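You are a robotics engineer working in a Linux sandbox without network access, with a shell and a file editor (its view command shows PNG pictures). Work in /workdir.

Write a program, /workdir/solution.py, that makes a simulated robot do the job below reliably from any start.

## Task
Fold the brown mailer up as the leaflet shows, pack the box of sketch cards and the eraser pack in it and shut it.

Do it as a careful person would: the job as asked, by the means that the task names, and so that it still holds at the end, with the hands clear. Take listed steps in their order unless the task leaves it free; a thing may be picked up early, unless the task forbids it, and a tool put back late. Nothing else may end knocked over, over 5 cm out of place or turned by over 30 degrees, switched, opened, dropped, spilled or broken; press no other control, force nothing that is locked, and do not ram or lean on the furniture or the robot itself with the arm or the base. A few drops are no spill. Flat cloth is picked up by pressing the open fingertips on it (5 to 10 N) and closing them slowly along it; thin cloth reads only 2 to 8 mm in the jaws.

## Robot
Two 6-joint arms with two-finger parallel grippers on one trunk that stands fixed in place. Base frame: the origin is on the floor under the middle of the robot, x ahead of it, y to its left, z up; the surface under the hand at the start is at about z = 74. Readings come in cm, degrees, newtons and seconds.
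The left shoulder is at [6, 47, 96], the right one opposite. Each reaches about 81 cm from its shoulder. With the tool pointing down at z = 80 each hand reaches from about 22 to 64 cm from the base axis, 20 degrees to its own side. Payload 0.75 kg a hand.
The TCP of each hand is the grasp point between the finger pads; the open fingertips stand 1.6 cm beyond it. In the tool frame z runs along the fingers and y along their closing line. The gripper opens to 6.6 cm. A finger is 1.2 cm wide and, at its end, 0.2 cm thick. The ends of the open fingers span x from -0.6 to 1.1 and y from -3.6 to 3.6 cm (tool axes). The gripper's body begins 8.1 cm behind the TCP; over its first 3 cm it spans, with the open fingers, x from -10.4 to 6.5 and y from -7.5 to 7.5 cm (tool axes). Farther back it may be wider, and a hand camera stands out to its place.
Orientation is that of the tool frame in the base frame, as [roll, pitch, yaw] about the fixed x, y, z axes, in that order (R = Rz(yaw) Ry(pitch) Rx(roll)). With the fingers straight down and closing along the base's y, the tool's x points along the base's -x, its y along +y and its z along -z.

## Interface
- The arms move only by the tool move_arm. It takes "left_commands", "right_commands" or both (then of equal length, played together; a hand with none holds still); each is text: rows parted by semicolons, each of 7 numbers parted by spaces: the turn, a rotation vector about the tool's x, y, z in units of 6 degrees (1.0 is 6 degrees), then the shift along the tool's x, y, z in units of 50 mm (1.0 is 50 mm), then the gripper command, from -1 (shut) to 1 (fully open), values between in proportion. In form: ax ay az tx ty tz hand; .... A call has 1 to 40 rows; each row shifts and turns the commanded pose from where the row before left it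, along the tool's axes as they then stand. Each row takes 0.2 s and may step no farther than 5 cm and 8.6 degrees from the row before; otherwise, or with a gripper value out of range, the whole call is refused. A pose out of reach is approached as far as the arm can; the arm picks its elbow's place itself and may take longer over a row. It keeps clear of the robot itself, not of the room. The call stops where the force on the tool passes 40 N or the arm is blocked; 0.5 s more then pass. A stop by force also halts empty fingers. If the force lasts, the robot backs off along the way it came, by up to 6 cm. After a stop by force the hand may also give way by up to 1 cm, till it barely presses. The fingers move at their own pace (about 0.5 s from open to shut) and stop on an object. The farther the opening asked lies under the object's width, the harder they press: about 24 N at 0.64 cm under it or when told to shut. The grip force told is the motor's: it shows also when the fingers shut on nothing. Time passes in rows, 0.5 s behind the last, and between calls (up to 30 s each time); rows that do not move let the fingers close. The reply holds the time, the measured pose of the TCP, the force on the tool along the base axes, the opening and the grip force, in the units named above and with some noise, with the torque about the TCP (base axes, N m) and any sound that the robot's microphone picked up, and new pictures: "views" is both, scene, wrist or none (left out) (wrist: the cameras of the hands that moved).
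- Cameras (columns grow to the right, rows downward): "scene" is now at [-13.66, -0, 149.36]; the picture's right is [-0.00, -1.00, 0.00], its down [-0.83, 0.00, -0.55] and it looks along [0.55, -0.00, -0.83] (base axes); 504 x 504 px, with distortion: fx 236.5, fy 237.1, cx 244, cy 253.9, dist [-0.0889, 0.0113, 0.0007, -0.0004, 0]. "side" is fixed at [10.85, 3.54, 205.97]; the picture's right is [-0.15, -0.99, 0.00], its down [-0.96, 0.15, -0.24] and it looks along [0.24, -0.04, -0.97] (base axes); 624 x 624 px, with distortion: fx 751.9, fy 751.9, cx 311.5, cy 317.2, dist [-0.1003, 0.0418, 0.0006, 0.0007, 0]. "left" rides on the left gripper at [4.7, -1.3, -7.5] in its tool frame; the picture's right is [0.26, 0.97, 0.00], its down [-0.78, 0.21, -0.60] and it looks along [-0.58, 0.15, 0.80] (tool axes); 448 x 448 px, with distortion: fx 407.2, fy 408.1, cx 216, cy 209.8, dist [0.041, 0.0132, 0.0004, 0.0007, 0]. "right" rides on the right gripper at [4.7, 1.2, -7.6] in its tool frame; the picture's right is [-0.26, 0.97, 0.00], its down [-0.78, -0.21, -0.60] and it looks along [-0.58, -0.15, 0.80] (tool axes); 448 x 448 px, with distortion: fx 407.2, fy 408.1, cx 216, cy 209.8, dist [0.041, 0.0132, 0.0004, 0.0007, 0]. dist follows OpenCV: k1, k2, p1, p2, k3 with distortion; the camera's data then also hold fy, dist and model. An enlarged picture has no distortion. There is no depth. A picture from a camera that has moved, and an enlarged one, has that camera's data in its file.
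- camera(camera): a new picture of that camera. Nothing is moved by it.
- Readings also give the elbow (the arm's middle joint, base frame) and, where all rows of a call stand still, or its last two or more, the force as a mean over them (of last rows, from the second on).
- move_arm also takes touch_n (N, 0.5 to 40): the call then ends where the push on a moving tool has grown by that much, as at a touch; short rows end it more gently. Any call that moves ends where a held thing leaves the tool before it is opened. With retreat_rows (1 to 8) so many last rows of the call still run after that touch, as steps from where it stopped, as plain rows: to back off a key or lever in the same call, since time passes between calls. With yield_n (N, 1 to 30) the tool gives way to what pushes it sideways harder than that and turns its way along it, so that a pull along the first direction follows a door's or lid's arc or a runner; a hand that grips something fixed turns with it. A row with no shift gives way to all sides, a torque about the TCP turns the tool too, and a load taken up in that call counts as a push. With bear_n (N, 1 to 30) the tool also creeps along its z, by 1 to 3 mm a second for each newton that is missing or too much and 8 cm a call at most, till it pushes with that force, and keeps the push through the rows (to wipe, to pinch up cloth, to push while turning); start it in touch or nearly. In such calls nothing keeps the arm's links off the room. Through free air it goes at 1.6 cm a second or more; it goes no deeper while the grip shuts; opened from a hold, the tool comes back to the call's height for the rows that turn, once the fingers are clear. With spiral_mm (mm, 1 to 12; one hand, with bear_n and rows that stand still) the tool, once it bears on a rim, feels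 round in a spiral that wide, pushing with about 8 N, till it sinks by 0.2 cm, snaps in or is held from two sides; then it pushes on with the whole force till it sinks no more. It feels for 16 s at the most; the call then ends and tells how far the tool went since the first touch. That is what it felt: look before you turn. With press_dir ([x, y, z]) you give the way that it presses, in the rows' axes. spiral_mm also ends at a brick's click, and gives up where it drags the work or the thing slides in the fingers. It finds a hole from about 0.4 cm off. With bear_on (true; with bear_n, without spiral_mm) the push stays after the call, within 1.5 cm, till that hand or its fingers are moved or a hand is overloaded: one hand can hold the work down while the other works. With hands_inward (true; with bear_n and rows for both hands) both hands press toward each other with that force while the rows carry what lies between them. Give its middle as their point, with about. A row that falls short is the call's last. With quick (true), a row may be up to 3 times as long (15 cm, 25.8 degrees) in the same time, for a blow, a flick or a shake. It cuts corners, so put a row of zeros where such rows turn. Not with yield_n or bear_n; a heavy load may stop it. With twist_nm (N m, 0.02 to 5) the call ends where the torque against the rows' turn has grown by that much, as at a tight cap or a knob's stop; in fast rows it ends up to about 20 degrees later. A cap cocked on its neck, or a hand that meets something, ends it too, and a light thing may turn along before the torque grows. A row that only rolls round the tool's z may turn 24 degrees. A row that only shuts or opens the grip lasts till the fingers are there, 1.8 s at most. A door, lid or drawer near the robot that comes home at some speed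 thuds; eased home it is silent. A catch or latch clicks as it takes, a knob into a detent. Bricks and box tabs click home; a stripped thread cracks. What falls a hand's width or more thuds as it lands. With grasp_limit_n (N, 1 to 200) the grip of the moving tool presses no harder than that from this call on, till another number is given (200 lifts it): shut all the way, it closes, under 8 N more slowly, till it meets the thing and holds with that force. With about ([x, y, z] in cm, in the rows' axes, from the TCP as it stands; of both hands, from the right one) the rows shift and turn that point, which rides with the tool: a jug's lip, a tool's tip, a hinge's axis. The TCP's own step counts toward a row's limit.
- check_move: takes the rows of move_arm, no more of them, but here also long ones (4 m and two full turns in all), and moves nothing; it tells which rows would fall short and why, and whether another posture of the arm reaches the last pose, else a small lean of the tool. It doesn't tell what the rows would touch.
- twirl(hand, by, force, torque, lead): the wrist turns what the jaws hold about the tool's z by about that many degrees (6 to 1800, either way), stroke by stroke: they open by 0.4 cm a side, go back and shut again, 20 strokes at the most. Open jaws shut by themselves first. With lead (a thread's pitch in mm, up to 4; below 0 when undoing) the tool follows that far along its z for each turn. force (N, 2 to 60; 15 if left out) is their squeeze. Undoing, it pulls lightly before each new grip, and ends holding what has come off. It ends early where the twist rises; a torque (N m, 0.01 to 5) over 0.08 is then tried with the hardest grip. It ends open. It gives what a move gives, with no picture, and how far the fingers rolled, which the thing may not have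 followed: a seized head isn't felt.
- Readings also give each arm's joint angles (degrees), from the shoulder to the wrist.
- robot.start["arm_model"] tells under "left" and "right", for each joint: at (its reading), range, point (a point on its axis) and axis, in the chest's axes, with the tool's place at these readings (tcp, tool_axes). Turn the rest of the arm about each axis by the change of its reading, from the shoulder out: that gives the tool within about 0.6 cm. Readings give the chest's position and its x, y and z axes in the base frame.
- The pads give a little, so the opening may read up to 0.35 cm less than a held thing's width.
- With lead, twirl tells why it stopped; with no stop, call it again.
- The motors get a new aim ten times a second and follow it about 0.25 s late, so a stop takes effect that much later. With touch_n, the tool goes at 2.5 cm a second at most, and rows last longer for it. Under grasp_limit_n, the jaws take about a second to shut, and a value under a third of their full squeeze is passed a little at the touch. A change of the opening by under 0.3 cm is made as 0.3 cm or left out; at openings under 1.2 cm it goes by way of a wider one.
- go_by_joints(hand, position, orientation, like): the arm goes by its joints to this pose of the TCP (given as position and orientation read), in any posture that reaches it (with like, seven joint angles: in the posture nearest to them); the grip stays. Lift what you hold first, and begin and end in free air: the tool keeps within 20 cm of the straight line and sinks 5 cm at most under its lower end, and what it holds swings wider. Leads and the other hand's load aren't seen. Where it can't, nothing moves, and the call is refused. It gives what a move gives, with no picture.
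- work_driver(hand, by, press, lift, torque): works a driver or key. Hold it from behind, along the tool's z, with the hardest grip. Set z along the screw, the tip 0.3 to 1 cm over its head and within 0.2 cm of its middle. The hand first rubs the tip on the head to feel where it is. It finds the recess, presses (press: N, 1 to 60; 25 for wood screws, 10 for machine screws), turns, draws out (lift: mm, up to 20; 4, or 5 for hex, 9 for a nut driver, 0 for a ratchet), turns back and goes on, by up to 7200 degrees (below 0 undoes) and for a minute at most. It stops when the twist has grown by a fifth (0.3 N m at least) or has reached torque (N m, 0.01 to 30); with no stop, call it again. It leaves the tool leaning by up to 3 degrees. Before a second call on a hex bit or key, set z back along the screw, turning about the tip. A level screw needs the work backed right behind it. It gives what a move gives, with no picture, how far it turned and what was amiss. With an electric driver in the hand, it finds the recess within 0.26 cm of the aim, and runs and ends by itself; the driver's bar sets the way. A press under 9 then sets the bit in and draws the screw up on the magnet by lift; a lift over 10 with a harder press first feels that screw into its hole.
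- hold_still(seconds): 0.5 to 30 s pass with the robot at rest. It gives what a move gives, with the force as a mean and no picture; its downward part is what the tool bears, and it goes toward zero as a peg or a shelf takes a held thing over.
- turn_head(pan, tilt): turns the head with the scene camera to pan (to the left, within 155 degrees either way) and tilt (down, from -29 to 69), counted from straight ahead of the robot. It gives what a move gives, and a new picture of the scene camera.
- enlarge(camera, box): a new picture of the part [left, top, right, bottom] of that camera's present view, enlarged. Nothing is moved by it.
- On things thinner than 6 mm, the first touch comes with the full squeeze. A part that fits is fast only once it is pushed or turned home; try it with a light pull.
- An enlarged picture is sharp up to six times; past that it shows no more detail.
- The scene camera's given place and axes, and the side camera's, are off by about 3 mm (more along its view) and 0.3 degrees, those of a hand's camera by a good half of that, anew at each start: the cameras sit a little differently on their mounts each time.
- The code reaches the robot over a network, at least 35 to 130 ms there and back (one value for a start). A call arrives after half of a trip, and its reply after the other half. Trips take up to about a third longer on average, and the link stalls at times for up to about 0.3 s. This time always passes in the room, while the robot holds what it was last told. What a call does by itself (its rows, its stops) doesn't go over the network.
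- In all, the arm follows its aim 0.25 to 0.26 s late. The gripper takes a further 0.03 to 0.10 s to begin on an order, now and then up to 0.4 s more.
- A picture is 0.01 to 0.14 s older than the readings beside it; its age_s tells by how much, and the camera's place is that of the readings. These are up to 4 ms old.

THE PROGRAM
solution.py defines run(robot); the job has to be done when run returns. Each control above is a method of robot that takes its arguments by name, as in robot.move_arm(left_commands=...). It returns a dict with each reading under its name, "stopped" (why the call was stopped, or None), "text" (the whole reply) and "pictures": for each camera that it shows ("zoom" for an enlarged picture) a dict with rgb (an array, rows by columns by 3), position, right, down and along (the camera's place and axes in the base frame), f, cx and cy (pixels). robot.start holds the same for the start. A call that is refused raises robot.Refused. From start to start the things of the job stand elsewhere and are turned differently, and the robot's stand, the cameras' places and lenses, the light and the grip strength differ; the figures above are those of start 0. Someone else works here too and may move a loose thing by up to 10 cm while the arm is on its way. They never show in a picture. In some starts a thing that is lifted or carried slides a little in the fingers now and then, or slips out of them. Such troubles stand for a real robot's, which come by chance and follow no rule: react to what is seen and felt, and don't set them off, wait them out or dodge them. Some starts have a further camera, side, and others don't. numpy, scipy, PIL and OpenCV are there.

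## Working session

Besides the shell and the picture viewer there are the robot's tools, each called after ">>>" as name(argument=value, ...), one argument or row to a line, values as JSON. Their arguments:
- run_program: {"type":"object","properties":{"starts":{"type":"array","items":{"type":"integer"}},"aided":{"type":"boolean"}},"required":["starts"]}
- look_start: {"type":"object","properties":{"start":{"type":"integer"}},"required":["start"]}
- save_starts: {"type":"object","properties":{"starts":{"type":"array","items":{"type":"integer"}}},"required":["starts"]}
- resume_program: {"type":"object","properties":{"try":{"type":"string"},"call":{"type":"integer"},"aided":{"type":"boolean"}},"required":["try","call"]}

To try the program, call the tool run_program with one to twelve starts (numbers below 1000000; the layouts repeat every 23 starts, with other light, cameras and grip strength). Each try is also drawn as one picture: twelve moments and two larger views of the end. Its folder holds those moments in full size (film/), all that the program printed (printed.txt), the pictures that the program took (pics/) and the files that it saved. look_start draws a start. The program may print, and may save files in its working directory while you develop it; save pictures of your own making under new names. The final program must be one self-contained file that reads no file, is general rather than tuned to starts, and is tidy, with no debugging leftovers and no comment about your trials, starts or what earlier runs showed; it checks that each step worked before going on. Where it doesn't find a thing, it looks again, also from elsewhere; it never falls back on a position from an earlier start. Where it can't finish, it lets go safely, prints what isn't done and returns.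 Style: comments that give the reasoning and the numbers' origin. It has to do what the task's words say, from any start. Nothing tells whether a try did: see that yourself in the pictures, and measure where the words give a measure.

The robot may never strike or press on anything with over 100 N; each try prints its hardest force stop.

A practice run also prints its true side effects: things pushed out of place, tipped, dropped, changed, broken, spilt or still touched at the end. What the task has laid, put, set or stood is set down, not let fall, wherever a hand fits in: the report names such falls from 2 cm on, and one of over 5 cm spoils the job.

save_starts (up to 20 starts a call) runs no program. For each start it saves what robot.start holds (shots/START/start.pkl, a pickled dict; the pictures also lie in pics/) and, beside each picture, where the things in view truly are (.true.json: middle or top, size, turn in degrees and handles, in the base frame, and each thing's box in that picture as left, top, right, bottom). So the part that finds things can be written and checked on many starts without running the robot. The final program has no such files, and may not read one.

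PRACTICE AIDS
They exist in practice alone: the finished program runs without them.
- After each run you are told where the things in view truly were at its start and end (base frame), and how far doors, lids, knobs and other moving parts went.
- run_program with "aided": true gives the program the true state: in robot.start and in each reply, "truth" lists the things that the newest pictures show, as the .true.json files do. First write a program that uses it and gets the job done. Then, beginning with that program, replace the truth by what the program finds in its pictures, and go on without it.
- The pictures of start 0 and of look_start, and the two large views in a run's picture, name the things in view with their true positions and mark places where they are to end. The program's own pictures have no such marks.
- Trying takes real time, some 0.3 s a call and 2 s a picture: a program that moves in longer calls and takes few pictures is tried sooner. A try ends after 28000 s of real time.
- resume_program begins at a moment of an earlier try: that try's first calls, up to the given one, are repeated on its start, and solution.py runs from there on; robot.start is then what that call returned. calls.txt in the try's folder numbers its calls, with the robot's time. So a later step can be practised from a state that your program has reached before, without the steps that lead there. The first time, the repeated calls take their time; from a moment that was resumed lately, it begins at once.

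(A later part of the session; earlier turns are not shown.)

```bash
cd /workdir; python3 - <<'PY'
import glob,cv2,numpy as np,re
rows=[]
for s,ns in ((170,(353,356,367,370,381,383,391,401)),(172,(93,105,122,125,130,133,143,146)),(172,(369,373,383,387,397,400,405,416))):
    t=[]
    for n in ns:
        im=cv2.resize(cv2.imread('runs/110_start%d/pics/%03d_zoom.png'%(s,n)),(190,190),interpolation=cv2.INTER_AREA); cv2.putText(im,'%d/%d'%(s,n),(4,14),0,.45,(0,255,255),1); t.append(im)
    rows.append(np.hstack(t))
cv2.imwrite('pics/m.png',np.vstack(rows))
PY
sed -n '318,361p' runs/110_start170/calls.txt | tr '\n' ';'
```

```text
318 851.1 s move_arm;319 853.5 s move_arm;320 853.6 s enlarge;321 855.2 s move_arm;322 857.1 s move_arm;323 860.5 s move_arm;324 865.1 s move_arm;325 869.5 s move_arm;326 884.1 s hold_still;327 885.2 s move_arm;328 886.9 s move_arm;329 889.6 s move_arm;330 889.7 s enlarge;331 900.9 s move_arm;332 901.0 s enlarge;333 902.5 s move_arm;334 906.8 s move_arm;335 907.6 s move_arm;336 908.3 s go_by_joints;337 916.0 s move_arm;338 918.1 s move_arm;339 918.2 s enlarge;340 920.5 s move_arm;341 924.4 s move_arm;342 925.6 s move_arm;343 927.5 s move_arm;344 929.7 s move_arm;345 932.0 s move_arm;346 946.6 s hold_still;347 950.2 s move_arm;348 953.9 s move_arm;349 954.0 s enlarge;350 961.3 s move_arm;351 961.3 s enlarge;352 962.9 s move_arm;353 966.2 s move_arm;354 966.3 s enlarge;355 967.8 s go_by_joints;356 976.4 s move_arm;357 977.7 s move_arm;358 977.8 s enlarge;359 979.3 s move_arm;360 982.7 s move_arm;361 982.7 s enlarge;
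```

View /workdir/pics/m.png

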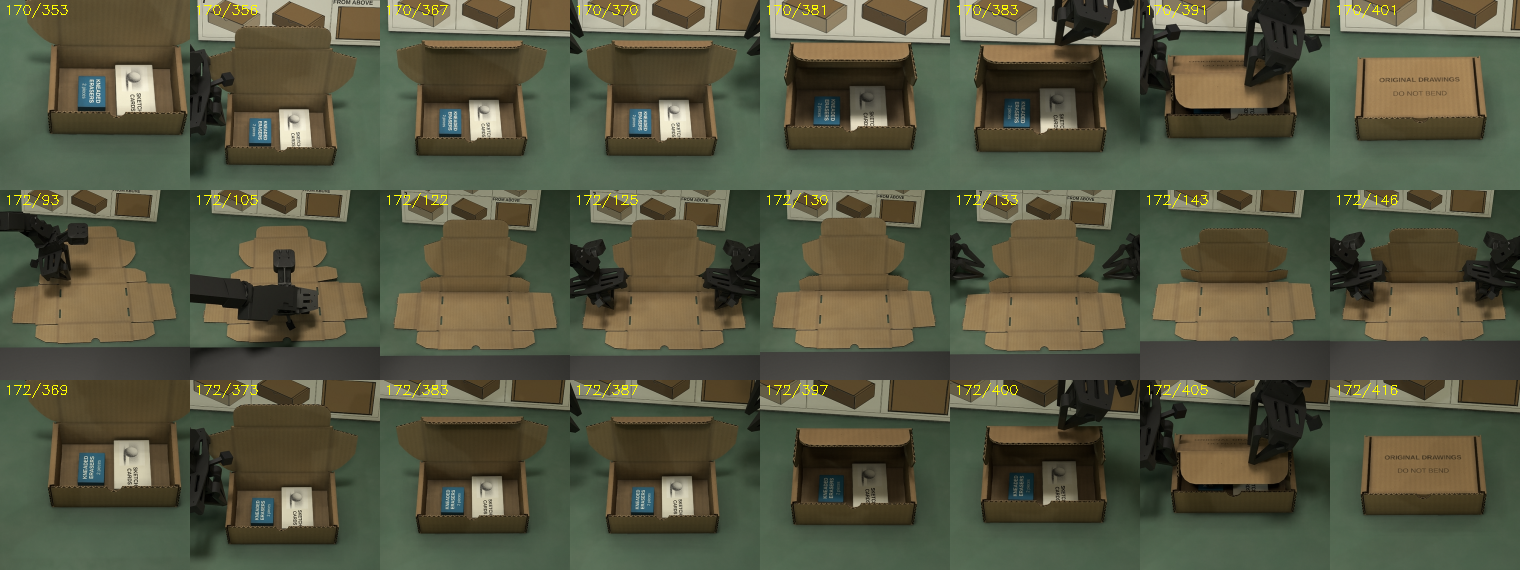

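```bash
cd /workdir; python3 - <<'PY'
import glob,cv2,numpy as np,re
rows=[]
for s,ns in ((170,(91,108,110,122,138,140,151,154)),(170,(159,161,172,187,191,202,204,206)),(172,(151,154,164,179,181,192,206,210))):
    t=[]
    for n in ns:
        im=cv2.resize(cv2.imread('runs/110_start%d/pics/%03d_zoom.png'%(s,n)),(190,190),interpolation=cv2.INTER_AREA); cv2.putText(im,'%d/%d'%(s,n),(4,14),0,.45,(0,255,255),1); t.append(im)
    rows.append(np.hstack(t))
cv2.imwrite('pics/m.png',np.vstack(rows))
PY
```

```text
(no output)
```

View /workdir/pics/m.png

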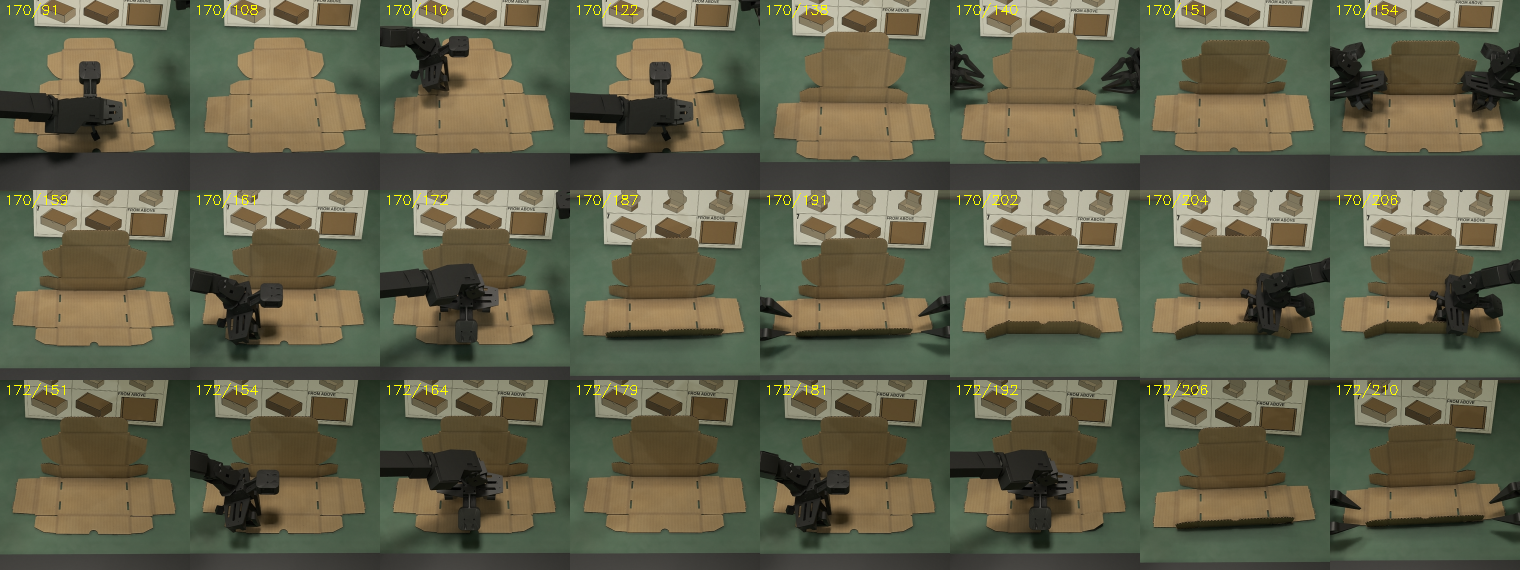

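>>> run_program(
  starts=[185,186,187,188,189,190,191,202,204,205,206],
)

```text
start 185: the program ran to its end; ended at 1016 s after 384 calls; force stops 0; side effects: none; picture: runs/111_start185/film.png
truly, at the start (base frame, cm): brown mailer middle [39.2, -14.4, 74.1], turned -89.0 degrees; box of sketch cards middle [54.5, -30.6, 74.9], turned 164.0 degrees; brown mailer inside top [39.6, -14.4, 74.3], turned -89.0 degrees; eraser pack middle [55.5, 4.5, 74.9], turned -156.0 degrees; easel base middle [40.5, 60.0, 75.0], turned -90.0 degrees; pencil ledge middle [26.5, 58.0, 75.1], turned -90.0 degrees; easel side middle [47.5, 80.5, 82.1], turned -90.0 degrees; cross rail middle [37.5, 84.5, 76.2], turned -90.0 degrees; brown mailer right wall top middle [39.6, -29.4, 74.1], turned to 0.0 degrees (shut 90.0, open 0.0); brown mailer right inner wall middle [39.7, -32.3, 74.1], turned to 0.0 degrees (shut 90.0, open 0.0); brown mailer right outer wall middle [39.5, -26.4, 74.1], turned to -0.0 degrees (shut 90.0, open 0.0); cross rail middle [32.5, 84.5, 76.2], turned -90.0 degrees; brown mailer right front ear middle [31.1, -26.2, 74.1], turned to -0.0 degrees (shut 90.0, open 0.0); slotted rack middle [42.5, 84.5, 74.9], turned -90.0 degrees; easel side middle [47.5, 88.5, 82.1], turned -90.0 degrees; board clip middle [45.8, 37.5, 77.9], turned -90.0 degrees
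truly, at the end (base frame, cm): brown mailer middle [47.5, -2.3, 74.1], turned -90.0 degrees; box of sketch cards middle [48.3, -5.0, 75.2], turned -180.0 degrees; brown mailer inside top [47.9, -2.3, 74.3], turned -90.0 degrees; eraser pack middle [47.5, 1.4, 75.2], turned 179.0 degrees; stump cup middle [34.0, 36.0, 77.0], turned -80.0 degrees; board clip middle [45.8, 29.5, 77.9], turned -90.0 degrees; drawing board middle [53.0, 33.5, 82.2], turned -90.0 degrees; board clip middle [45.8, 37.5, 77.9], turned -90.0 degrees; brown mailer right wall top middle [47.5, -11.3, 79.5], turned to 89.1 degrees (shut 90.0, open 0.0); board holder middle [49.0, 33.5, 76.0], turned -90.0 degrees; brown mailer right front ear middle [44.2, -11.3, 76.7], turned to 89.5 degrees (shut 90.0, open 0.0); brown mailer left wall top middle [47.6, 6.7, 79.5], turned to 89.1 degrees (shut 90.0, open 0.0); brown mailer left front ear middle [44.3, 6.7, 76.7], turned to 89.5 degrees (shut 90.0, open 0.0); brown mailer right outer wall middle [47.5, -11.7, 76.8], turned to 89.5 degrees (shut 90.0, open 0.0); brown mailer right lid wing middle [47.5, -10.6, 77.3], turned to 87.4 degrees (shut 90.0, open 0.0); brown mailer right inner wall middle [47.5, -11.0, 76.9], turned to 91.4 degrees (shut 90.0, open 0.0)
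truly, parts that move: brown mailer right wall top turns from 90 (shut) to 0 (open) degrees: 0 at the start, 0 to 99.4 on the way, 89.1 at the end; brown mailer right inner wall turns from 90 (shut) to 0 (open) degrees: 0 at the start, 0 to 113.8 on the way, 91.4 at the end; brown mailer right outer wall turns from 90 (shut) to 0 (open) degrees: -0 at the start, -0 to 90.5 on the way, 89.5 at the end; brown mailer right front ear turns from 90 (shut) to 0 (open) degrees: -0 at the start, -46.6 to 172 on the way, 89.5 at the end; brown mailer right back ear turns from 90 (shut) to 0 (open) degrees: 0 at the start, -47.7 to 172 on the way, 89.7 at the end; brown mailer front wall turns from 90 (shut) to 0 (open) degrees: 0 at the start, 0 to 153.9 on the way, 89.4 at the end; brown mailer back wall turns from 90 (shut) to 0 (open) degrees: -0 at the start, -0 to 153.6 on the way, 90.8 at the end; brown mailer left front ear turns from 90 (shut) to 0 (open) degrees: -0 at the start, -46.2 to 172 on the way, 89.5 at the end
Looking again, as the left hand did not get where it was meant to.
The mailer is folded, packed and shut.

start 186: the program ran to its end; ended at 915 s after 336 calls; force stops 0; side effects: none; picture: runs/111_start186/film.png
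truly, at the start (base frame, cm): brown mailer middle [36.1, 1.2, 74.1], turned -97.0 degrees; box of sketch cards middle [46.7, -21.0, 74.9], turned 114.0 degrees; brown mailer inside top [36.5, 1.1, 74.3], turned -97.0 degrees; eraser pack middle [49.8, 29.0, 74.9], turned 160.0 degrees; brown mailer right wall top middle [34.3, -13.7, 74.1], turned to 0.0 degrees (shut 90.0, open 0.0); brown mailer right inner wall middle [34.0, -16.6, 74.1], turned to 0.0 degrees (shut 90.0, open 0.0); brown mailer right outer wall middle [34.7, -10.7, 74.1], turned to -0.0 degrees (shut 90.0, open 0.0); brown mailer right front ear middle [26.3, -9.3, 74.1], turned to -0.0 degrees (shut 90.0, open 0.0); brown mailer right back ear middle [43.1, -11.3, 74.1], turned to 0.0 degrees (shut 90.0, open 0.0); brown mailer front wall middle [27.6, 2.2, 74.1], turned to 0.0 degrees (shut 90.0, open 0.0); brown mailer left front ear middle [29.1, 13.7, 74.1], turned to -0.0 degrees (shut 90.0, open 0.0); brown mailer back wall middle [44.6, 0.2, 74.1], turned to -0.0 degrees (shut 90.0, open 0.0); brown mailer right lid wing middle [51.9, -10.9, 74.1], turned to 0.0 degrees (shut 90.0, open 0.0); brown mailer left outer wall middle [37.5, 13.1, 74.1], turned to -0.0 degrees (shut 90.0, open 0.0); brown mailer left wall top middle [37.9, 16.1, 74.1], turned to 0.0 degrees (shut 90.0, open 0.0); brown mailer left inner wall middle [38.2, 19.0, 74.1], turned to 0.0 degrees (shut 90.0, open 0.0)
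truly, at the end (base frame, cm): brown mailer middle [48.7, -1.3, 74.1], turned -89.0 degrees; box of sketch cards middle [49.0, -3.6, 75.2], turned -179.0 degrees; brown mailer inside top [49.1, -1.3, 74.3], turned -89.0 degrees; eraser pack middle [47.4, 2.4, 75.2], turned 0.0 degrees; brown mailer right wall top middle [48.9, -10.3, 79.5], turned to 89.1 degrees (shut 90.0, open 0.0); board clip middle [45.8, 44.5, 77.9], turned -90.0 degrees; brown mailer right front ear middle [45.6, -10.4, 76.7], turned to 89.5 degrees (shut 90.0, open 0.0); brown mailer left wall top middle [48.5, 7.7, 79.5], turned to 89.3 degrees (shut 90.0, open 0.0); brown mailer right outer wall middle [48.9, -10.6, 76.8], turned to 89.5 degrees (shut 90.0, open 0.0); brown mailer right lid wing middle [48.9, -9.6, 77.3], turned to 87.4 degrees (shut 90.0, open 0.0); brown mailer right inner wall middle [48.9, -10.0, 76.9], turned to 91.4 degrees (shut 90.0, open 0.0); brown mailer left front ear middle [45.2, 7.7, 76.7], turned to 89.5 degrees (shut 90.0, open 0.0); stump cup middle [34.0, 51.0, 77.0], turned -80.0 degrees; drawing board middle [53.0, 48.5, 82.2], turned -90.0 degrees; brown mailer left outer wall middle [48.5, 8.1, 76.8], turned to 89.5 degrees (shut 90.0, open 0.0); brown mailer left lid wing middle [48.5, 7.0, 77.3], turned to 87.4 degrees (shut 90.0, open 0.0)
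truly, parts that move: brown mailer right wall top turns from 90 (shut) to 0 (open) degrees: 0 at the start, 0 to 99.2 on the way, 89.1 at the end; brown mailer right inner wall turns from 90 (shut) to 0 (open) degrees: 0 at the start, 0 to 112 on the way, 91.4 at the end; brown mailer right outer wall turns from 90 (shut) to 0 (open) degrees: -0 at the start, -0 to 90.5 on the way, 89.5 at the end; brown mailer right front ear turns from 90 (shut) to 0 (open) degrees: -0 at the start, -45.4 to 172 on the way, 89.5 at the end; brown mailer right back ear turns from 90 (shut) to 0 (open) degrees: 0 at the start, -47.4 to 172 on the way, 89.7 at the end; brown mailer front wall turns from 90 (shut) to 0 (open) degrees: 0 at the start, 0 to 153.7 on the way, 89.4 at the end; brown mailer left front ear turns from 90 (shut) to 0 (open) degrees: -0 at the start, -46.1 to 172 on the way, 89.5 at the end; brown mailer back wall turns from 90 (shut) to 0 (open) degrees: -0 at the start, -0 to 153.6 on the way, 90.8 at the end
The mailer is folded, packed and shut.

start 187: the program ran to its end; ended at 929 s after 331 calls; force stops 0; side effects: none; picture: runs/111_start187/film.png
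truly, at the start (base frame, cm): brown mailer middle [33.2, -1.1, 74.1], turned -122.0 degrees; box of sketch cards middle [35.2, -29.3, 74.9], turned -79.0 degrees; brown mailer inside top [33.5, -1.3, 74.3], turned -122.0 degrees; eraser pack middle [54.3, 23.3, 74.9], turned -133.0 degrees; brown mailer left front ear middle [32.1, 13.2, 74.1], turned to -0.0 degrees (shut 90.0, open 0.0); brown mailer left outer wall middle [39.5, 9.1, 74.1], turned to -0.0 degrees (shut 90.0, open 0.0); brown mailer left wall top middle [41.1, 11.6, 74.1], turned to 0.0 degrees (shut 90.0, open 0.0); brown mailer left inner wall middle [42.6, 14.1, 74.1], turned to 0.0 degrees (shut 90.0, open 0.0); brown mailer front wall middle [26.0, 3.4, 74.1], turned to 0.0 degrees (shut 90.0, open 0.0); brown mailer left back ear middle [46.5, 4.3, 74.1], turned to 0.0 degrees (shut 90.0, open 0.0); brown mailer back wall middle [40.5, -5.6, 74.1], turned to -0.0 degrees (shut 90.0, open 0.0); brown mailer right outer wall middle [26.9, -11.3, 74.1], turned to -0.0 degrees (shut 90.0, open 0.0); brown mailer right wall top middle [25.3, -13.9, 74.1], turned to 0.0 degrees (shut 90.0, open 0.0); brown mailer right inner wall middle [23.8, -16.4, 74.1], turned to 0.0 degrees (shut 90.0, open 0.0); brown mailer right front ear middle [20.0, -6.5, 74.1], turned to -0.0 degrees (shut 90.0, open 0.0); brown mailer right back ear middle [34.3, -15.4, 74.1], turned to 0.0 degrees (shut 90.0, open 0.0)
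truly, at the end (base frame, cm): brown mailer middle [48.2, -1.6, 74.1], turned -91.0 degrees; box of sketch cards middle [48.9, -4.4, 75.2], turned 0.0 degrees; brown mailer inside top [48.6, -1.6, 74.3], turned -91.0 degrees; eraser pack middle [48.0, 2.2, 75.2], turned 179.0 degrees; board clip middle [45.8, 39.5, 77.9], turned -90.0 degrees; stump cup middle [34.0, 46.0, 77.0], turned -80.0 degrees; brown mailer right wall top middle [48.2, -10.7, 79.5], turned to 90.2 degrees (shut 90.0, open 0.0); drawing board middle [53.0, 43.5, 82.2], turned -90.0 degrees; brown mailer right front ear middle [44.8, -10.6, 76.7], turned to 89.5 degrees (shut 90.0, open 0.0); brown mailer left wall top middle [48.3, 7.4, 79.5], turned to 89.9 degrees (shut 90.0, open 0.0); board clip middle [45.8, 47.5, 77.9], turned -90.0 degrees; brown mailer right outer wall middle [48.2, -11.0, 76.8], turned to 89.5 degrees (shut 90.0, open 0.0); brown mailer left front ear middle [45.0, 7.4, 76.7], turned to 89.5 degrees (shut 90.0, open 0.0); brown mailer right lid wing middle [48.2, -9.9, 77.3], turned to 87.4 degrees (shut 90.0, open 0.0); brown mailer right inner wall middle [48.2, -10.3, 76.8], turned to 90.3 degrees (shut 90.0, open 0.0); brown mailer left outer wall middle [48.3, 7.7, 76.8], turned to 89.5 degrees (shut 90.0, open 0.0)
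truly, parts that move: brown mailer left front ear turns from 90 (shut) to 0 (open) degrees: -0 at the start, -46.2 to 172 on the way, 89.5 at the end; brown mailer left outer wall turns from 90 (shut) to 0 (open) degrees: -0 at the start, -0 to 90.5 on the way, 89.5 at the end; brown mailer left wall top turns from 90 (shut) to 0 (open) degrees: 0 at the start, 0 to 98.7 on the way, 89.9 at the end; brown mailer left inner wall turns from 90 (shut) to 0 (open) degrees: 0 at the start, 0 to 112.1 on the way, 91 at the end; brown mailer front wall turns from 90 (shut) to 0 (open) degrees: 0 at the start, 0 to 153.8 on the way, 89.4 at the end; brown mailer left back ear turns from 90 (shut) to 0 (open) degrees: 0 at the start, -47.2 to 172 on the way, 90 at the end; brown mailer back wall turns from 90 (shut) to 0 (open) degrees: -0 at the start, -0 to 153.8 on the way, 90.8 at the end; brown mailer right outer wall turns from 90 (shut) to 0 (open) degrees: -0 at the start, -0 to 90.6 on the way, 89.5 at the end
The mailer is folded, packed and shut.

start 188: the program ran to its end; ended at 1128 s after 392 calls; force stops 0; side effects: none; picture: runs/111_start188/film.png
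truly, at the start (base frame, cm): brown mailer middle [35.9, -5.5, 74.1], turned -121.0 degrees; box of sketch cards middle [50.4, -34.3, 74.9], turned 160.0 degrees; brown mailer inside top [36.2, -5.7, 74.3], turned -121.0 degrees; eraser pack middle [63.7, 12.1, 74.9], turned 114.0 degrees; pencil ledge middle [31.5, 58.0, 75.1], turned -90.0 degrees; easel base middle [45.5, 60.0, 75.0], turned -90.0 degrees; brown mailer right back ear middle [37.2, -19.8, 74.1], turned to 0.0 degrees (shut 90.0, open 0.0); brown mailer right outer wall middle [29.8, -15.8, 74.1], turned to -0.0 degrees (shut 90.0, open 0.0); brown mailer right wall top middle [28.2, -18.4, 74.1], turned to 0.0 degrees (shut 90.0, open 0.0); brown mailer right lid wing middle [45.4, -23.0, 74.1], turned to 0.0 degrees (shut 90.0, open 0.0); brown mailer right inner wall middle [26.7, -20.9, 74.1], turned to 0.0 degrees (shut 90.0, open 0.0); easel side middle [52.5, 80.5, 82.1], turned -90.0 degrees; cross rail middle [37.5, 84.5, 76.2], turned -90.0 degrees; brown mailer back wall middle [43.3, -9.9, 74.1], turned to -0.0 degrees (shut 90.0, open 0.0); cross rail middle [42.5, 84.5, 76.2], turned -90.0 degrees; brown mailer lid middle [50.5, -14.2, 74.1], turned to -0.0 degrees (shut 90.0, open 0.0)
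truly, at the end (base frame, cm): brown mailer middle [48.2, -1.6, 74.1], turned -90.0 degrees; box of sketch cards middle [48.9, -4.4, 75.2], turned 180.0 degrees; brown mailer inside top [48.6, -1.7, 74.3], turned -90.0 degrees; eraser pack middle [48.2, 1.8, 75.2], turned -1.0 degrees; stump cup middle [39.0, 36.0, 77.0], turned -80.0 degrees; board clip middle [50.8, 29.5, 77.9], turned -90.0 degrees; board clip middle [50.8, 37.5, 77.9], turned -90.0 degrees; drawing board middle [58.0, 33.5, 82.2], turned -90.0 degrees; brown mailer right wall top middle [48.2, -10.7, 79.5], turned to 89.5 degrees (shut 90.0, open 0.0); brown mailer right front ear middle [44.8, -10.6, 76.7], turned to 89.5 degrees (shut 90.0, open 0.0); brown mailer left wall top middle [48.3, 7.4, 79.5], turned to 88.5 degrees (shut 90.0, open 0.0); brown mailer left front ear middle [45.0, 7.4, 76.7], turned to 89.5 degrees (shut 90.0, open 0.0); brown mailer right outer wall middle [48.2, -11.0, 76.8], turned to 89.5 degrees (shut 90.0, open 0.0); brown mailer right lid wing middle [48.2, -9.9, 77.3], turned to 87.4 degrees (shut 90.0, open 0.0); brown mailer right inner wall middle [48.2, -10.3, 76.9], turned to 91.0 degrees (shut 90.0, open 0.0); board holder middle [54.0, 33.5, 76.0], turned -90.0 degrees
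truly, parts that move: brown mailer right back ear turns from 90 (shut) to 0 (open) degrees: 0 at the start, -48.3 to 172 on the way, 90 at the end; brown mailer right outer wall turns from 90 (shut) to 0 (open) degrees: -0 at the start, -0 to 90.5 on the way, 89.5 at the end; brown mailer right wall top turns from 90 (shut) to 0 (open) degrees: 0 at the start, 0 to 98.9 on the way, 89.5 at the end; brown mailer right lid wing turns from 90 (shut) to 0 (open) degrees: 0 at the start, -0.6 to 88.8 on the way, 87.4 at the end; brown mailer right inner wall turns from 90 (shut) to 0 (open) degrees: 0 at the start, 0 to 110.8 on the way, 91 at the end; brown mailer back wall turns from 90 (shut) to 0 (open) degrees: -0 at the start, -0 to 153.7 on the way, 90.8 at the end; brown mailer lid turns from 90 (shut) to 0 (open) degrees: -0 at the start, -0.7 to 91.5 on the way, 91.5 at the end; brown mailer right front ear turns from 90 (shut) to 0 (open) degrees: -0 at the start, -45.6 to 172 on the way, 89.5 at the end
Looking again, as a hand has no hold of the board.
The mailer is folded, packed and shut.

start 189: the program ran to its end; ended at 926 s after 339 calls; force stops 0; side effects: none; picture: runs/111_start189/film.png
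truly, at the start (base frame, cm): brown mailer middle [37.5, 9.1, 74.1], turned -109.0 degrees; box of sketch cards middle [52.5, -27.2, 74.9], turned 132.0 degrees; brown mailer inside top [37.9, 8.9, 74.3], turned -109.0 degrees; eraser pack middle [61.3, 29.7, 74.9], turned 168.0 degrees; brown mailer left front ear middle [33.3, 22.8, 74.1], turned to -0.0 degrees (shut 90.0, open 0.0); brown mailer left outer wall middle [41.4, 20.4, 74.1], turned to -0.0 degrees (shut 90.0, open 0.0); brown mailer left wall top middle [42.4, 23.2, 74.1], turned to 0.0 degrees (shut 90.0, open 0.0); brown mailer left inner wall middle [43.4, 26.0, 74.1], turned to 0.0 degrees (shut 90.0, open 0.0); brown mailer right inner wall middle [31.6, -7.9, 74.1], turned to 0.0 degrees (shut 90.0, open 0.0); brown mailer right wall top middle [32.6, -5.1, 74.1], turned to 0.0 degrees (shut 90.0, open 0.0); brown mailer right outer wall middle [33.6, -2.3, 74.1], turned to -0.0 degrees (shut 90.0, open 0.0); brown mailer front wall middle [29.4, 11.9, 74.1], turned to 0.0 degrees (shut 90.0, open 0.0); brown mailer right front ear middle [25.7, 0.9, 74.1], turned to -0.0 degrees (shut 90.0, open 0.0); brown mailer left back ear middle [49.2, 17.3, 74.1], turned to 0.0 degrees (shut 90.0, open 0.0); brown mailer right back ear middle [41.7, -4.6, 74.1], turned to 0.0 degrees (shut 90.0, open 0.0); brown mailer back wall middle [45.6, 6.3, 74.1], turned to -0.0 degrees (shut 90.0, open 0.0)
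truly, at the end (base frame, cm): brown mailer middle [48.1, -1.4, 74.1], turned -89.0 degrees; box of sketch cards middle [49.0, -4.2, 75.2], turned -179.0 degrees; eraser pack middle [47.9, 2.3, 75.2], turned 0.0 degrees; brown mailer right wall top middle [48.3, -10.4, 79.5], turned to 89.5 degrees (shut 90.0, open 0.0); board clip middle [45.8, 44.5, 77.9], turned -90.0 degrees; brown mailer right front ear middle [44.9, -10.5, 76.7], turned to 89.5 degrees (shut 90.0, open 0.0); brown mailer left wall top middle [48.0, 7.6, 79.4], turned to 91.5 degrees (shut 90.0, open 0.0); brown mailer right outer wall middle [48.3, -10.7, 76.8], turned to 89.5 degrees (shut 90.0, open 0.0); brown mailer right lid wing middle [48.3, -9.7, 77.3], turned to 87.4 degrees (shut 90.0, open 0.0); brown mailer left front ear middle [44.7, 7.6, 76.7], turned to 89.5 degrees (shut 90.0, open 0.0); brown mailer right inner wall middle [48.3, -10.1, 76.9], turned to 91.0 degrees (shut 90.0, open 0.0); stump cup middle [34.0, 51.0, 77.0], turned -80.0 degrees; drawing board middle [53.0, 48.5, 82.2], turned -90.0 degrees; brown mailer left outer wall middle [48.0, 8.0, 76.8], turned to 89.5 degrees (shut 90.0, open 0.0); brown mailer left lid wing middle [48.0, 6.9, 77.3], turned to 87.4 degrees (shut 90.0, open 0.0); brown mailer left inner wall middle [48.0, 7.3, 76.8], turned to 89.0 degrees (shut 90.0, open 0.0)
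truly, parts that move: brown mailer left front ear turns from 90 (shut) to 0 (open) degrees: -0 at the start, -45.9 to 172 on the way, 89.5 at the end; brown mailer left outer wall turns from 90 (shut) to 0 (open) degrees: -0 at the start, -0 to 90.5 on the way, 89.5 at the end; brown mailer left wall top turns from 90 (shut) to 0 (open) degrees: 0 at the start, 0 to 99.3 on the way, 91.5 at the end; brown mailer left inner wall turns from 90 (shut) to 0 (open) degrees: 0 at the start, 0 to 110.4 on the way, 89 at the end; brown mailer right inner wall turns from 90 (shut) to 0 (open) degrees: 0 at the start, 0 to 110.7 on the way, 91 at the end; brown mailer right wall top turns from 90 (shut) to 0 (open) degrees: 0 at the start, 0 to 99.2 on the way, 89.5 at the end; brown mailer right outer wall turns from 90 (shut) to 0 (open) degrees: -0 at the start, -0 to 90.5 on the way, 89.5 at the end; brown mailer front wall turns from 90 (shut) to 0 (open) degrees: 0 at the start, 0 to 153.5 on the way, 89.4 at the end
The mailer is folded, packed and shut.

start 190: the program ran to its end; ended at 931 s after 350 calls; force stops 0; side effects: none; picture: runs/111_start190/film.png
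truly, at the start (base frame, cm): brown mailer middle [33.8, -2.0, 74.1], turned -107.0 degrees; box of sketch cards middle [48.8, -25.0, 74.9], turned -50.0 degrees; brown mailer inside top [34.2, -2.1, 74.3], turned -107.0 degrees; eraser pack middle [29.8, 25.6, 74.9], turned 105.0 degrees; brown mailer left front ear middle [29.1, 11.5, 74.1], turned to -0.0 degrees (shut 90.0, open 0.0); brown mailer left wall top middle [38.1, 12.4, 74.1], turned to 0.0 degrees (shut 90.0, open 0.0); brown mailer left inner wall middle [39.0, 15.2, 74.1], turned to 0.0 degrees (shut 90.0, open 0.0); brown mailer left outer wall middle [37.3, 9.5, 74.1], turned to -0.0 degrees (shut 90.0, open 0.0); brown mailer right wall top middle [29.5, -16.3, 74.1], turned to 0.0 degrees (shut 90.0, open 0.0); brown mailer right outer wall middle [30.4, -13.5, 74.1], turned to -0.0 degrees (shut 90.0, open 0.0); brown mailer right inner wall middle [28.7, -19.1, 74.1], turned to 0.0 degrees (shut 90.0, open 0.0); brown mailer right back ear middle [38.6, -15.5, 74.1], turned to 0.0 degrees (shut 90.0, open 0.0); brown mailer right front ear middle [22.4, -10.7, 74.1], turned to -0.0 degrees (shut 90.0, open 0.0); brown mailer front wall middle [25.7, 0.5, 74.1], turned to 0.0 degrees (shut 90.0, open 0.0); brown mailer left back ear middle [45.2, 6.7, 74.1], turned to 0.0 degrees (shut 90.0, open 0.0); brown mailer back wall middle [42.0, -4.4, 74.1], turned to -0.0 degrees (shut 90.0, open 0.0)
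truly, at the end (base frame, cm): brown mailer middle [48.0, -1.4, 74.1], turned -89.0 degrees; box of sketch cards middle [48.7, -4.1, 75.2], turned 1.0 degrees; brown mailer inside top [48.4, -1.4, 74.3], turned -89.0 degrees; eraser pack middle [47.8, 2.2, 75.2], turned 1.0 degrees; board clip middle [45.8, 39.5, 77.9], turned -90.0 degrees; stump cup middle [34.0, 46.0, 77.0], turned -80.0 degrees; brown mailer right wall top middle [48.1, -10.5, 79.5], turned to 90.3 degrees (shut 90.0, open 0.0); drawing board middle [53.0, 43.5, 82.2], turned -90.0 degrees; brown mailer right front ear middle [44.8, -10.5, 76.7], turned to 89.5 degrees (shut 90.0, open 0.0); board clip middle [45.8, 47.5, 77.9], turned -90.0 degrees; brown mailer left wall top middle [47.8, 7.6, 79.5], turned to 89.4 degrees (shut 90.0, open 0.0); brown mailer right outer wall middle [48.1, -10.8, 76.8], turned to 89.5 degrees (shut 90.0, open 0.0); brown mailer right lid wing middle [48.1, -9.7, 77.3], turned to 87.4 degrees (shut 90.0, open 0.0); brown mailer right inner wall middle [48.1, -10.1, 76.8], turned to 90.2 degrees (shut 90.0, open 0.0); brown mailer left front ear middle [44.5, 7.5, 76.7], turned to 89.5 degrees (shut 90.0, open 0.0); board holder middle [49.0, 43.5, 76.0], turned -90.0 degrees
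truly, parts that move: brown mailer left front ear turns from 90 (shut) to 0 (open) degrees: -0 at the start, -45.6 to 172 on the way, 89.5 at the end; brown mailer left wall top turns from 90 (shut) to 0 (open) degrees: 0 at the start, 0 to 99 on the way, 89.4 at the end; brown mailer left inner wall turns from 90 (shut) to 0 (open) degrees: 0 at the start, 0 to 110.8 on the way, 91.6 at the end; brown mailer left outer wall turns from 90 (shut) to 0 (open) degrees: -0 at the start, -0 to 90.5 on the way, 89.5 at the end; brown mailer right wall top turns from 90 (shut) to 0 (open) degrees: 0 at the start, 0 to 99.4 on the way, 90.3 at the end; brown mailer right outer wall turns from 90 (shut) to 0 (open) degrees: -0 at the start, -0 to 90.5 on the way, 89.5 at the end; brown mailer right inner wall turns from 90 (shut) to 0 (open) degrees: 0 at the start, 0 to 110.3 on the way, 90.2 at the end; brown mailer right back ear turns from 90 (shut) to 0 (open) degrees: 0 at the start, -47.9 to 172 on the way, 90 at the end
Looking again, as the right hand did not get where it was meant to.
The mailer is folded, packed and shut.

start 191: the program ran to its end; ended at 941 s after 347 calls; force stops 0; side effects: none; picture: runs/111_start191/film.png
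truly, at the start (base frame, cm): brown mailer middle [32.3, 4.0, 74.1], turned -87.0 degrees; box of sketch cards middle [35.5, -26.8, 74.9], turned 113.0 degrees; brown mailer inside top [32.7, 4.1, 74.3], turned -87.0 degrees; eraser pack middle [50.0, 33.9, 74.9], turned 5.0 degrees; brown mailer right front ear middle [24.6, -8.0, 74.1], turned to -0.0 degrees (shut 90.0, open 0.0); brown mailer right outer wall middle [33.0, -7.9, 74.1], turned to -0.0 degrees (shut 90.0, open 0.0); brown mailer right wall top middle [33.2, -10.9, 74.1], turned to 0.0 degrees (shut 90.0, open 0.0); brown mailer left inner wall middle [31.3, 21.9, 74.1], turned to 0.0 degrees (shut 90.0, open 0.0); brown mailer left wall top middle [31.5, 19.0, 74.1], turned to 0.0 degrees (shut 90.0, open 0.0); brown mailer right inner wall middle [33.3, -13.9, 74.1], turned to 0.0 degrees (shut 90.0, open 0.0); brown mailer left outer wall middle [31.6, 16.0, 74.1], turned to -0.0 degrees (shut 90.0, open 0.0); brown mailer left back ear middle [40.1, 16.1, 74.1], turned to 0.0 degrees (shut 90.0, open 0.0); brown mailer front wall middle [23.8, 3.6, 74.1], turned to 0.0 degrees (shut 90.0, open 0.0); brown mailer right back ear middle [41.4, -7.1, 74.1], turned to 0.0 degrees (shut 90.0, open 0.0); brown mailer left front ear middle [23.2, 15.1, 74.1], turned to -0.0 degrees (shut 90.0, open 0.0); brown mailer left lid wing middle [48.8, 15.1, 74.1], turned to 0.0 degrees (shut 90.0, open 0.0)
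truly, at the end (base frame, cm): brown mailer middle [48.8, -1.8, 74.1], turned -90.0 degrees; box of sketch cards middle [49.7, -4.5, 75.2], turned -178.0 degrees; eraser pack middle [48.6, 2.0, 75.2], turned 0.0 degrees; board clip middle [40.8, 44.5, 77.9], turned -90.0 degrees; drawing board middle [48.0, 48.5, 82.2], turned -90.0 degrees; brown mailer right wall top middle [48.9, -10.8, 79.5], turned to 89.0 degrees (shut 90.0, open 0.0); brown mailer right front ear middle [45.5, -10.8, 76.7], turned to 89.5 degrees (shut 90.0, open 0.0); brown mailer left wall top middle [48.8, 7.3, 79.5], turned to 89.2 degrees (shut 90.0, open 0.0); brown mailer right outer wall middle [48.9, -11.1, 76.8], turned to 89.5 degrees (shut 90.0, open 0.0); stump cup middle [29.0, 51.0, 77.0], turned -80.0 degrees; brown mailer right lid wing middle [48.9, -10.0, 77.3], turned to 87.4 degrees (shut 90.0, open 0.0); brown mailer left front ear middle [45.4, 7.2, 76.7], turned to 89.5 degrees (shut 90.0, open 0.0); brown mailer right inner wall middle [48.8, -10.5, 76.9], turned to 91.5 degrees (shut 90.0, open 0.0); board clip middle [40.8, 52.5, 77.9], turned -90.0 degrees; brown mailer left outer wall middle [48.7, 7.6, 76.8], turned to 89.5 degrees (shut 90.0, open 0.0); board holder middle [44.0, 48.5, 76.0], turned -90.0 degrees
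truly, parts that move: brown mailer right front ear turns from 90 (shut) to 0 (open) degrees: -0 at the start, -45.7 to 172 on the way, 89.5 at the end; brown mailer right outer wall turns from 90 (shut) to 0 (open) degrees: -0 at the start, -0 to 90.5 on the way, 89.5 at the end; brown mailer right wall top turns from 90 (shut) to 0 (open) degrees: 0 at the start, 0 to 99.3 on the way, 89 at the end; brown mailer left inner wall turns from 90 (shut) to 0 (open) degrees: 0 at the start, 0 to 111.4 on the way, 91.5 at the end; brown mailer left wall top turns from 90 (shut) to 0 (open) degrees: 0 at the start, 0 to 98.8 on the way, 89.2 at the end; brown mailer right inner wall turns from 90 (shut) to 0 (open) degrees: 0 at the start, 0 to 111.7 on the way, 91.5 at the end; brown mailer left outer wall turns from 90 (shut) to 0 (open) degrees: -0 at the start, -0 to 90.5 on the way, 89.5 at the end; brown mailer left back ear turns from 90 (shut) to 0 (open) degrees: 0 at the start, -46.6 to 172 on the way, 90 at the end
The mailer is folded, packed and shut.

start 202: the program ran to its end; ended at 1089 s after 386 calls; force stops 0; side effects: none; picture: runs/111_start202/film.png
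truly, at the start (base frame, cm): brown mailer middle [38.5, -15.8, 74.1], turned -83.0 degrees; box of sketch cards middle [54.2, -39.5, 74.9], turned -97.0 degrees; brown mailer inside top [38.9, -15.7, 74.3], turned -83.0 degrees; eraser pack middle [42.2, 10.2, 74.9], turned -156.0 degrees; brown mailer left wall top middle [36.6, -0.9, 74.1], turned to 0.0 degrees (shut 90.0, open 0.0); brown mailer left inner wall middle [36.3, 2.0, 74.1], turned to 0.0 degrees (shut 90.0, open 0.0); brown mailer left outer wall middle [37.0, -3.9, 74.1], turned to -0.0 degrees (shut 90.0, open 0.0); brown mailer left front ear middle [28.7, -5.4, 74.1], turned to -0.0 degrees (shut 90.0, open 0.0); brown mailer left back ear middle [45.4, -3.3, 74.1], turned to 0.0 degrees (shut 90.0, open 0.0); brown mailer front wall middle [30.0, -16.9, 74.1], turned to 0.0 degrees (shut 90.0, open 0.0); brown mailer back wall middle [47.0, -14.7, 74.1], turned to -0.0 degrees (shut 90.0, open 0.0); brown mailer left lid wing middle [54.2, -3.6, 74.1], turned to 0.0 degrees (shut 90.0, open 0.0); brown mailer right wall top middle [40.4, -30.7, 74.1], turned to 0.0 degrees (shut 90.0, open 0.0); brown mailer right outer wall middle [40.0, -27.7, 74.1], turned to -0.0 degrees (shut 90.0, open 0.0); brown mailer right inner wall middle [40.7, -33.6, 74.1], turned to 0.0 degrees (shut 90.0, open 0.0); brown mailer right front ear middle [31.6, -28.3, 74.1], turned to -0.0 degrees (shut 90.0, open 0.0)
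truly, at the end (base frame, cm): brown mailer middle [48.2, -1.2, 74.1], turned -88.0 degrees; box of sketch cards middle [48.9, -3.8, 75.2], turned 3.0 degrees; brown mailer inside top [48.6, -1.2, 74.3], turned -88.0 degrees; eraser pack middle [48.3, 2.5, 75.2], turned 2.0 degrees; stump cup middle [39.0, 31.0, 77.0], turned -80.0 degrees; board clip middle [50.8, 24.5, 77.9], turned -90.0 degrees; board clip middle [50.8, 32.5, 77.9], turned -90.0 degrees; brown mailer right wall top middle [48.5, -10.2, 79.4], turned to 91.1 degrees (shut 90.0, open 0.0); drawing board middle [58.0, 28.5, 82.2], turned -90.0 degrees; brown mailer right front ear middle [45.2, -10.3, 76.7], turned to 89.5 degrees (shut 90.0, open 0.0); brown mailer left wall top middle [47.9, 7.8, 79.5], turned to 89.1 degrees (shut 90.0, open 0.0); brown mailer right outer wall middle [48.6, -10.5, 76.8], turned to 89.5 degrees (shut 90.0, open 0.0); brown mailer right lid wing middle [48.5, -9.5, 77.3], turned to 87.4 degrees (shut 90.0, open 0.0); brown mailer right inner wall middle [48.5, -9.9, 76.8], turned to 89.4 degrees (shut 90.0, open 0.0); brown mailer left front ear middle [44.5, 7.7, 76.7], turned to 89.5 degrees (shut 90.0, open 0.0); board holder middle [54.0, 28.5, 76.0], turned -90.0 degrees
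truly, parts that move: brown mailer left wall top turns from 90 (shut) to 0 (open) degrees: 0 at the start, 0 to 98.9 on the way, 89.1 at the end; brown mailer left inner wall turns from 90 (shut) to 0 (open) degrees: 0 at the start, 0 to 112.8 on the way, 91.6 at the end; brown mailer left outer wall turns from 90 (shut) to 0 (open) degrees: -0 at the start, -0 to 90.5 on the way, 90.4 at the end; brown mailer left front ear turns from 90 (shut) to 0 (open) degrees: -0 at the start, -46.4 to 172 on the way, 89.5 at the end; brown mailer left back ear turns from 90 (shut) to 0 (open) degrees: 0 at the start, -48.3 to 172 on the way, 89.9 at the end; brown mailer front wall turns from 90 (shut) to 0 (open) degrees: 0 at the start, 0 to 153.7 on the way, 89.4 at the end; brown mailer back wall turns from 90 (shut) to 0 (open) degrees: -0 at the start, -0 to 153.9 on the way, 90.8 at the end; brown mailer left lid wing turns from 90 (shut) to 0 (open) degrees: 0 at the start, -0.6 to 88.7 on the way, 87.4 at the end
The mailer is folded, packed and shut.

start 204: the program ran to its end; ended at 954 s after 349 calls; force stops 0; side effects: none; picture: runs/111_start204/film.png
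truly, at the start (base frame, cm): brown mailer middle [32.4, -17.8, 74.1], turned -63.0 degrees; box of sketch cards middle [54.9, -38.7, 74.9], turned 84.0 degrees; brown mailer inside top [32.7, -17.7, 74.3], turned -63.0 degrees; eraser pack middle [50.8, 5.9, 74.9], turned -161.0 degrees; easel base middle [40.5, 60.0, 75.0], turned -90.0 degrees; pencil ledge middle [26.5, 58.0, 75.1], turned -90.0 degrees; easel side middle [47.5, 80.5, 82.1], turned -90.0 degrees; board clip middle [45.8, 37.5, 77.9], turned -90.0 degrees; stump cup middle [34.0, 36.0, 77.0], turned -80.0 degrees; cross rail middle [37.5, 84.5, 76.2], turned -90.0 degrees; cross rail middle [32.5, 84.5, 76.2], turned -90.0 degrees; slotted rack middle [42.5, 84.5, 74.9], turned -90.0 degrees; drawing board middle [53.0, 33.5, 82.2], turned -90.0 degrees; brown mailer right inner wall middle [40.4, -33.8, 74.1], turned to 0.0 degrees (shut 90.0, open 0.0); easel side middle [47.5, 88.5, 82.1], turned -90.0 degrees; board holder middle [49.0, 33.5, 76.0], turned -90.0 degrees
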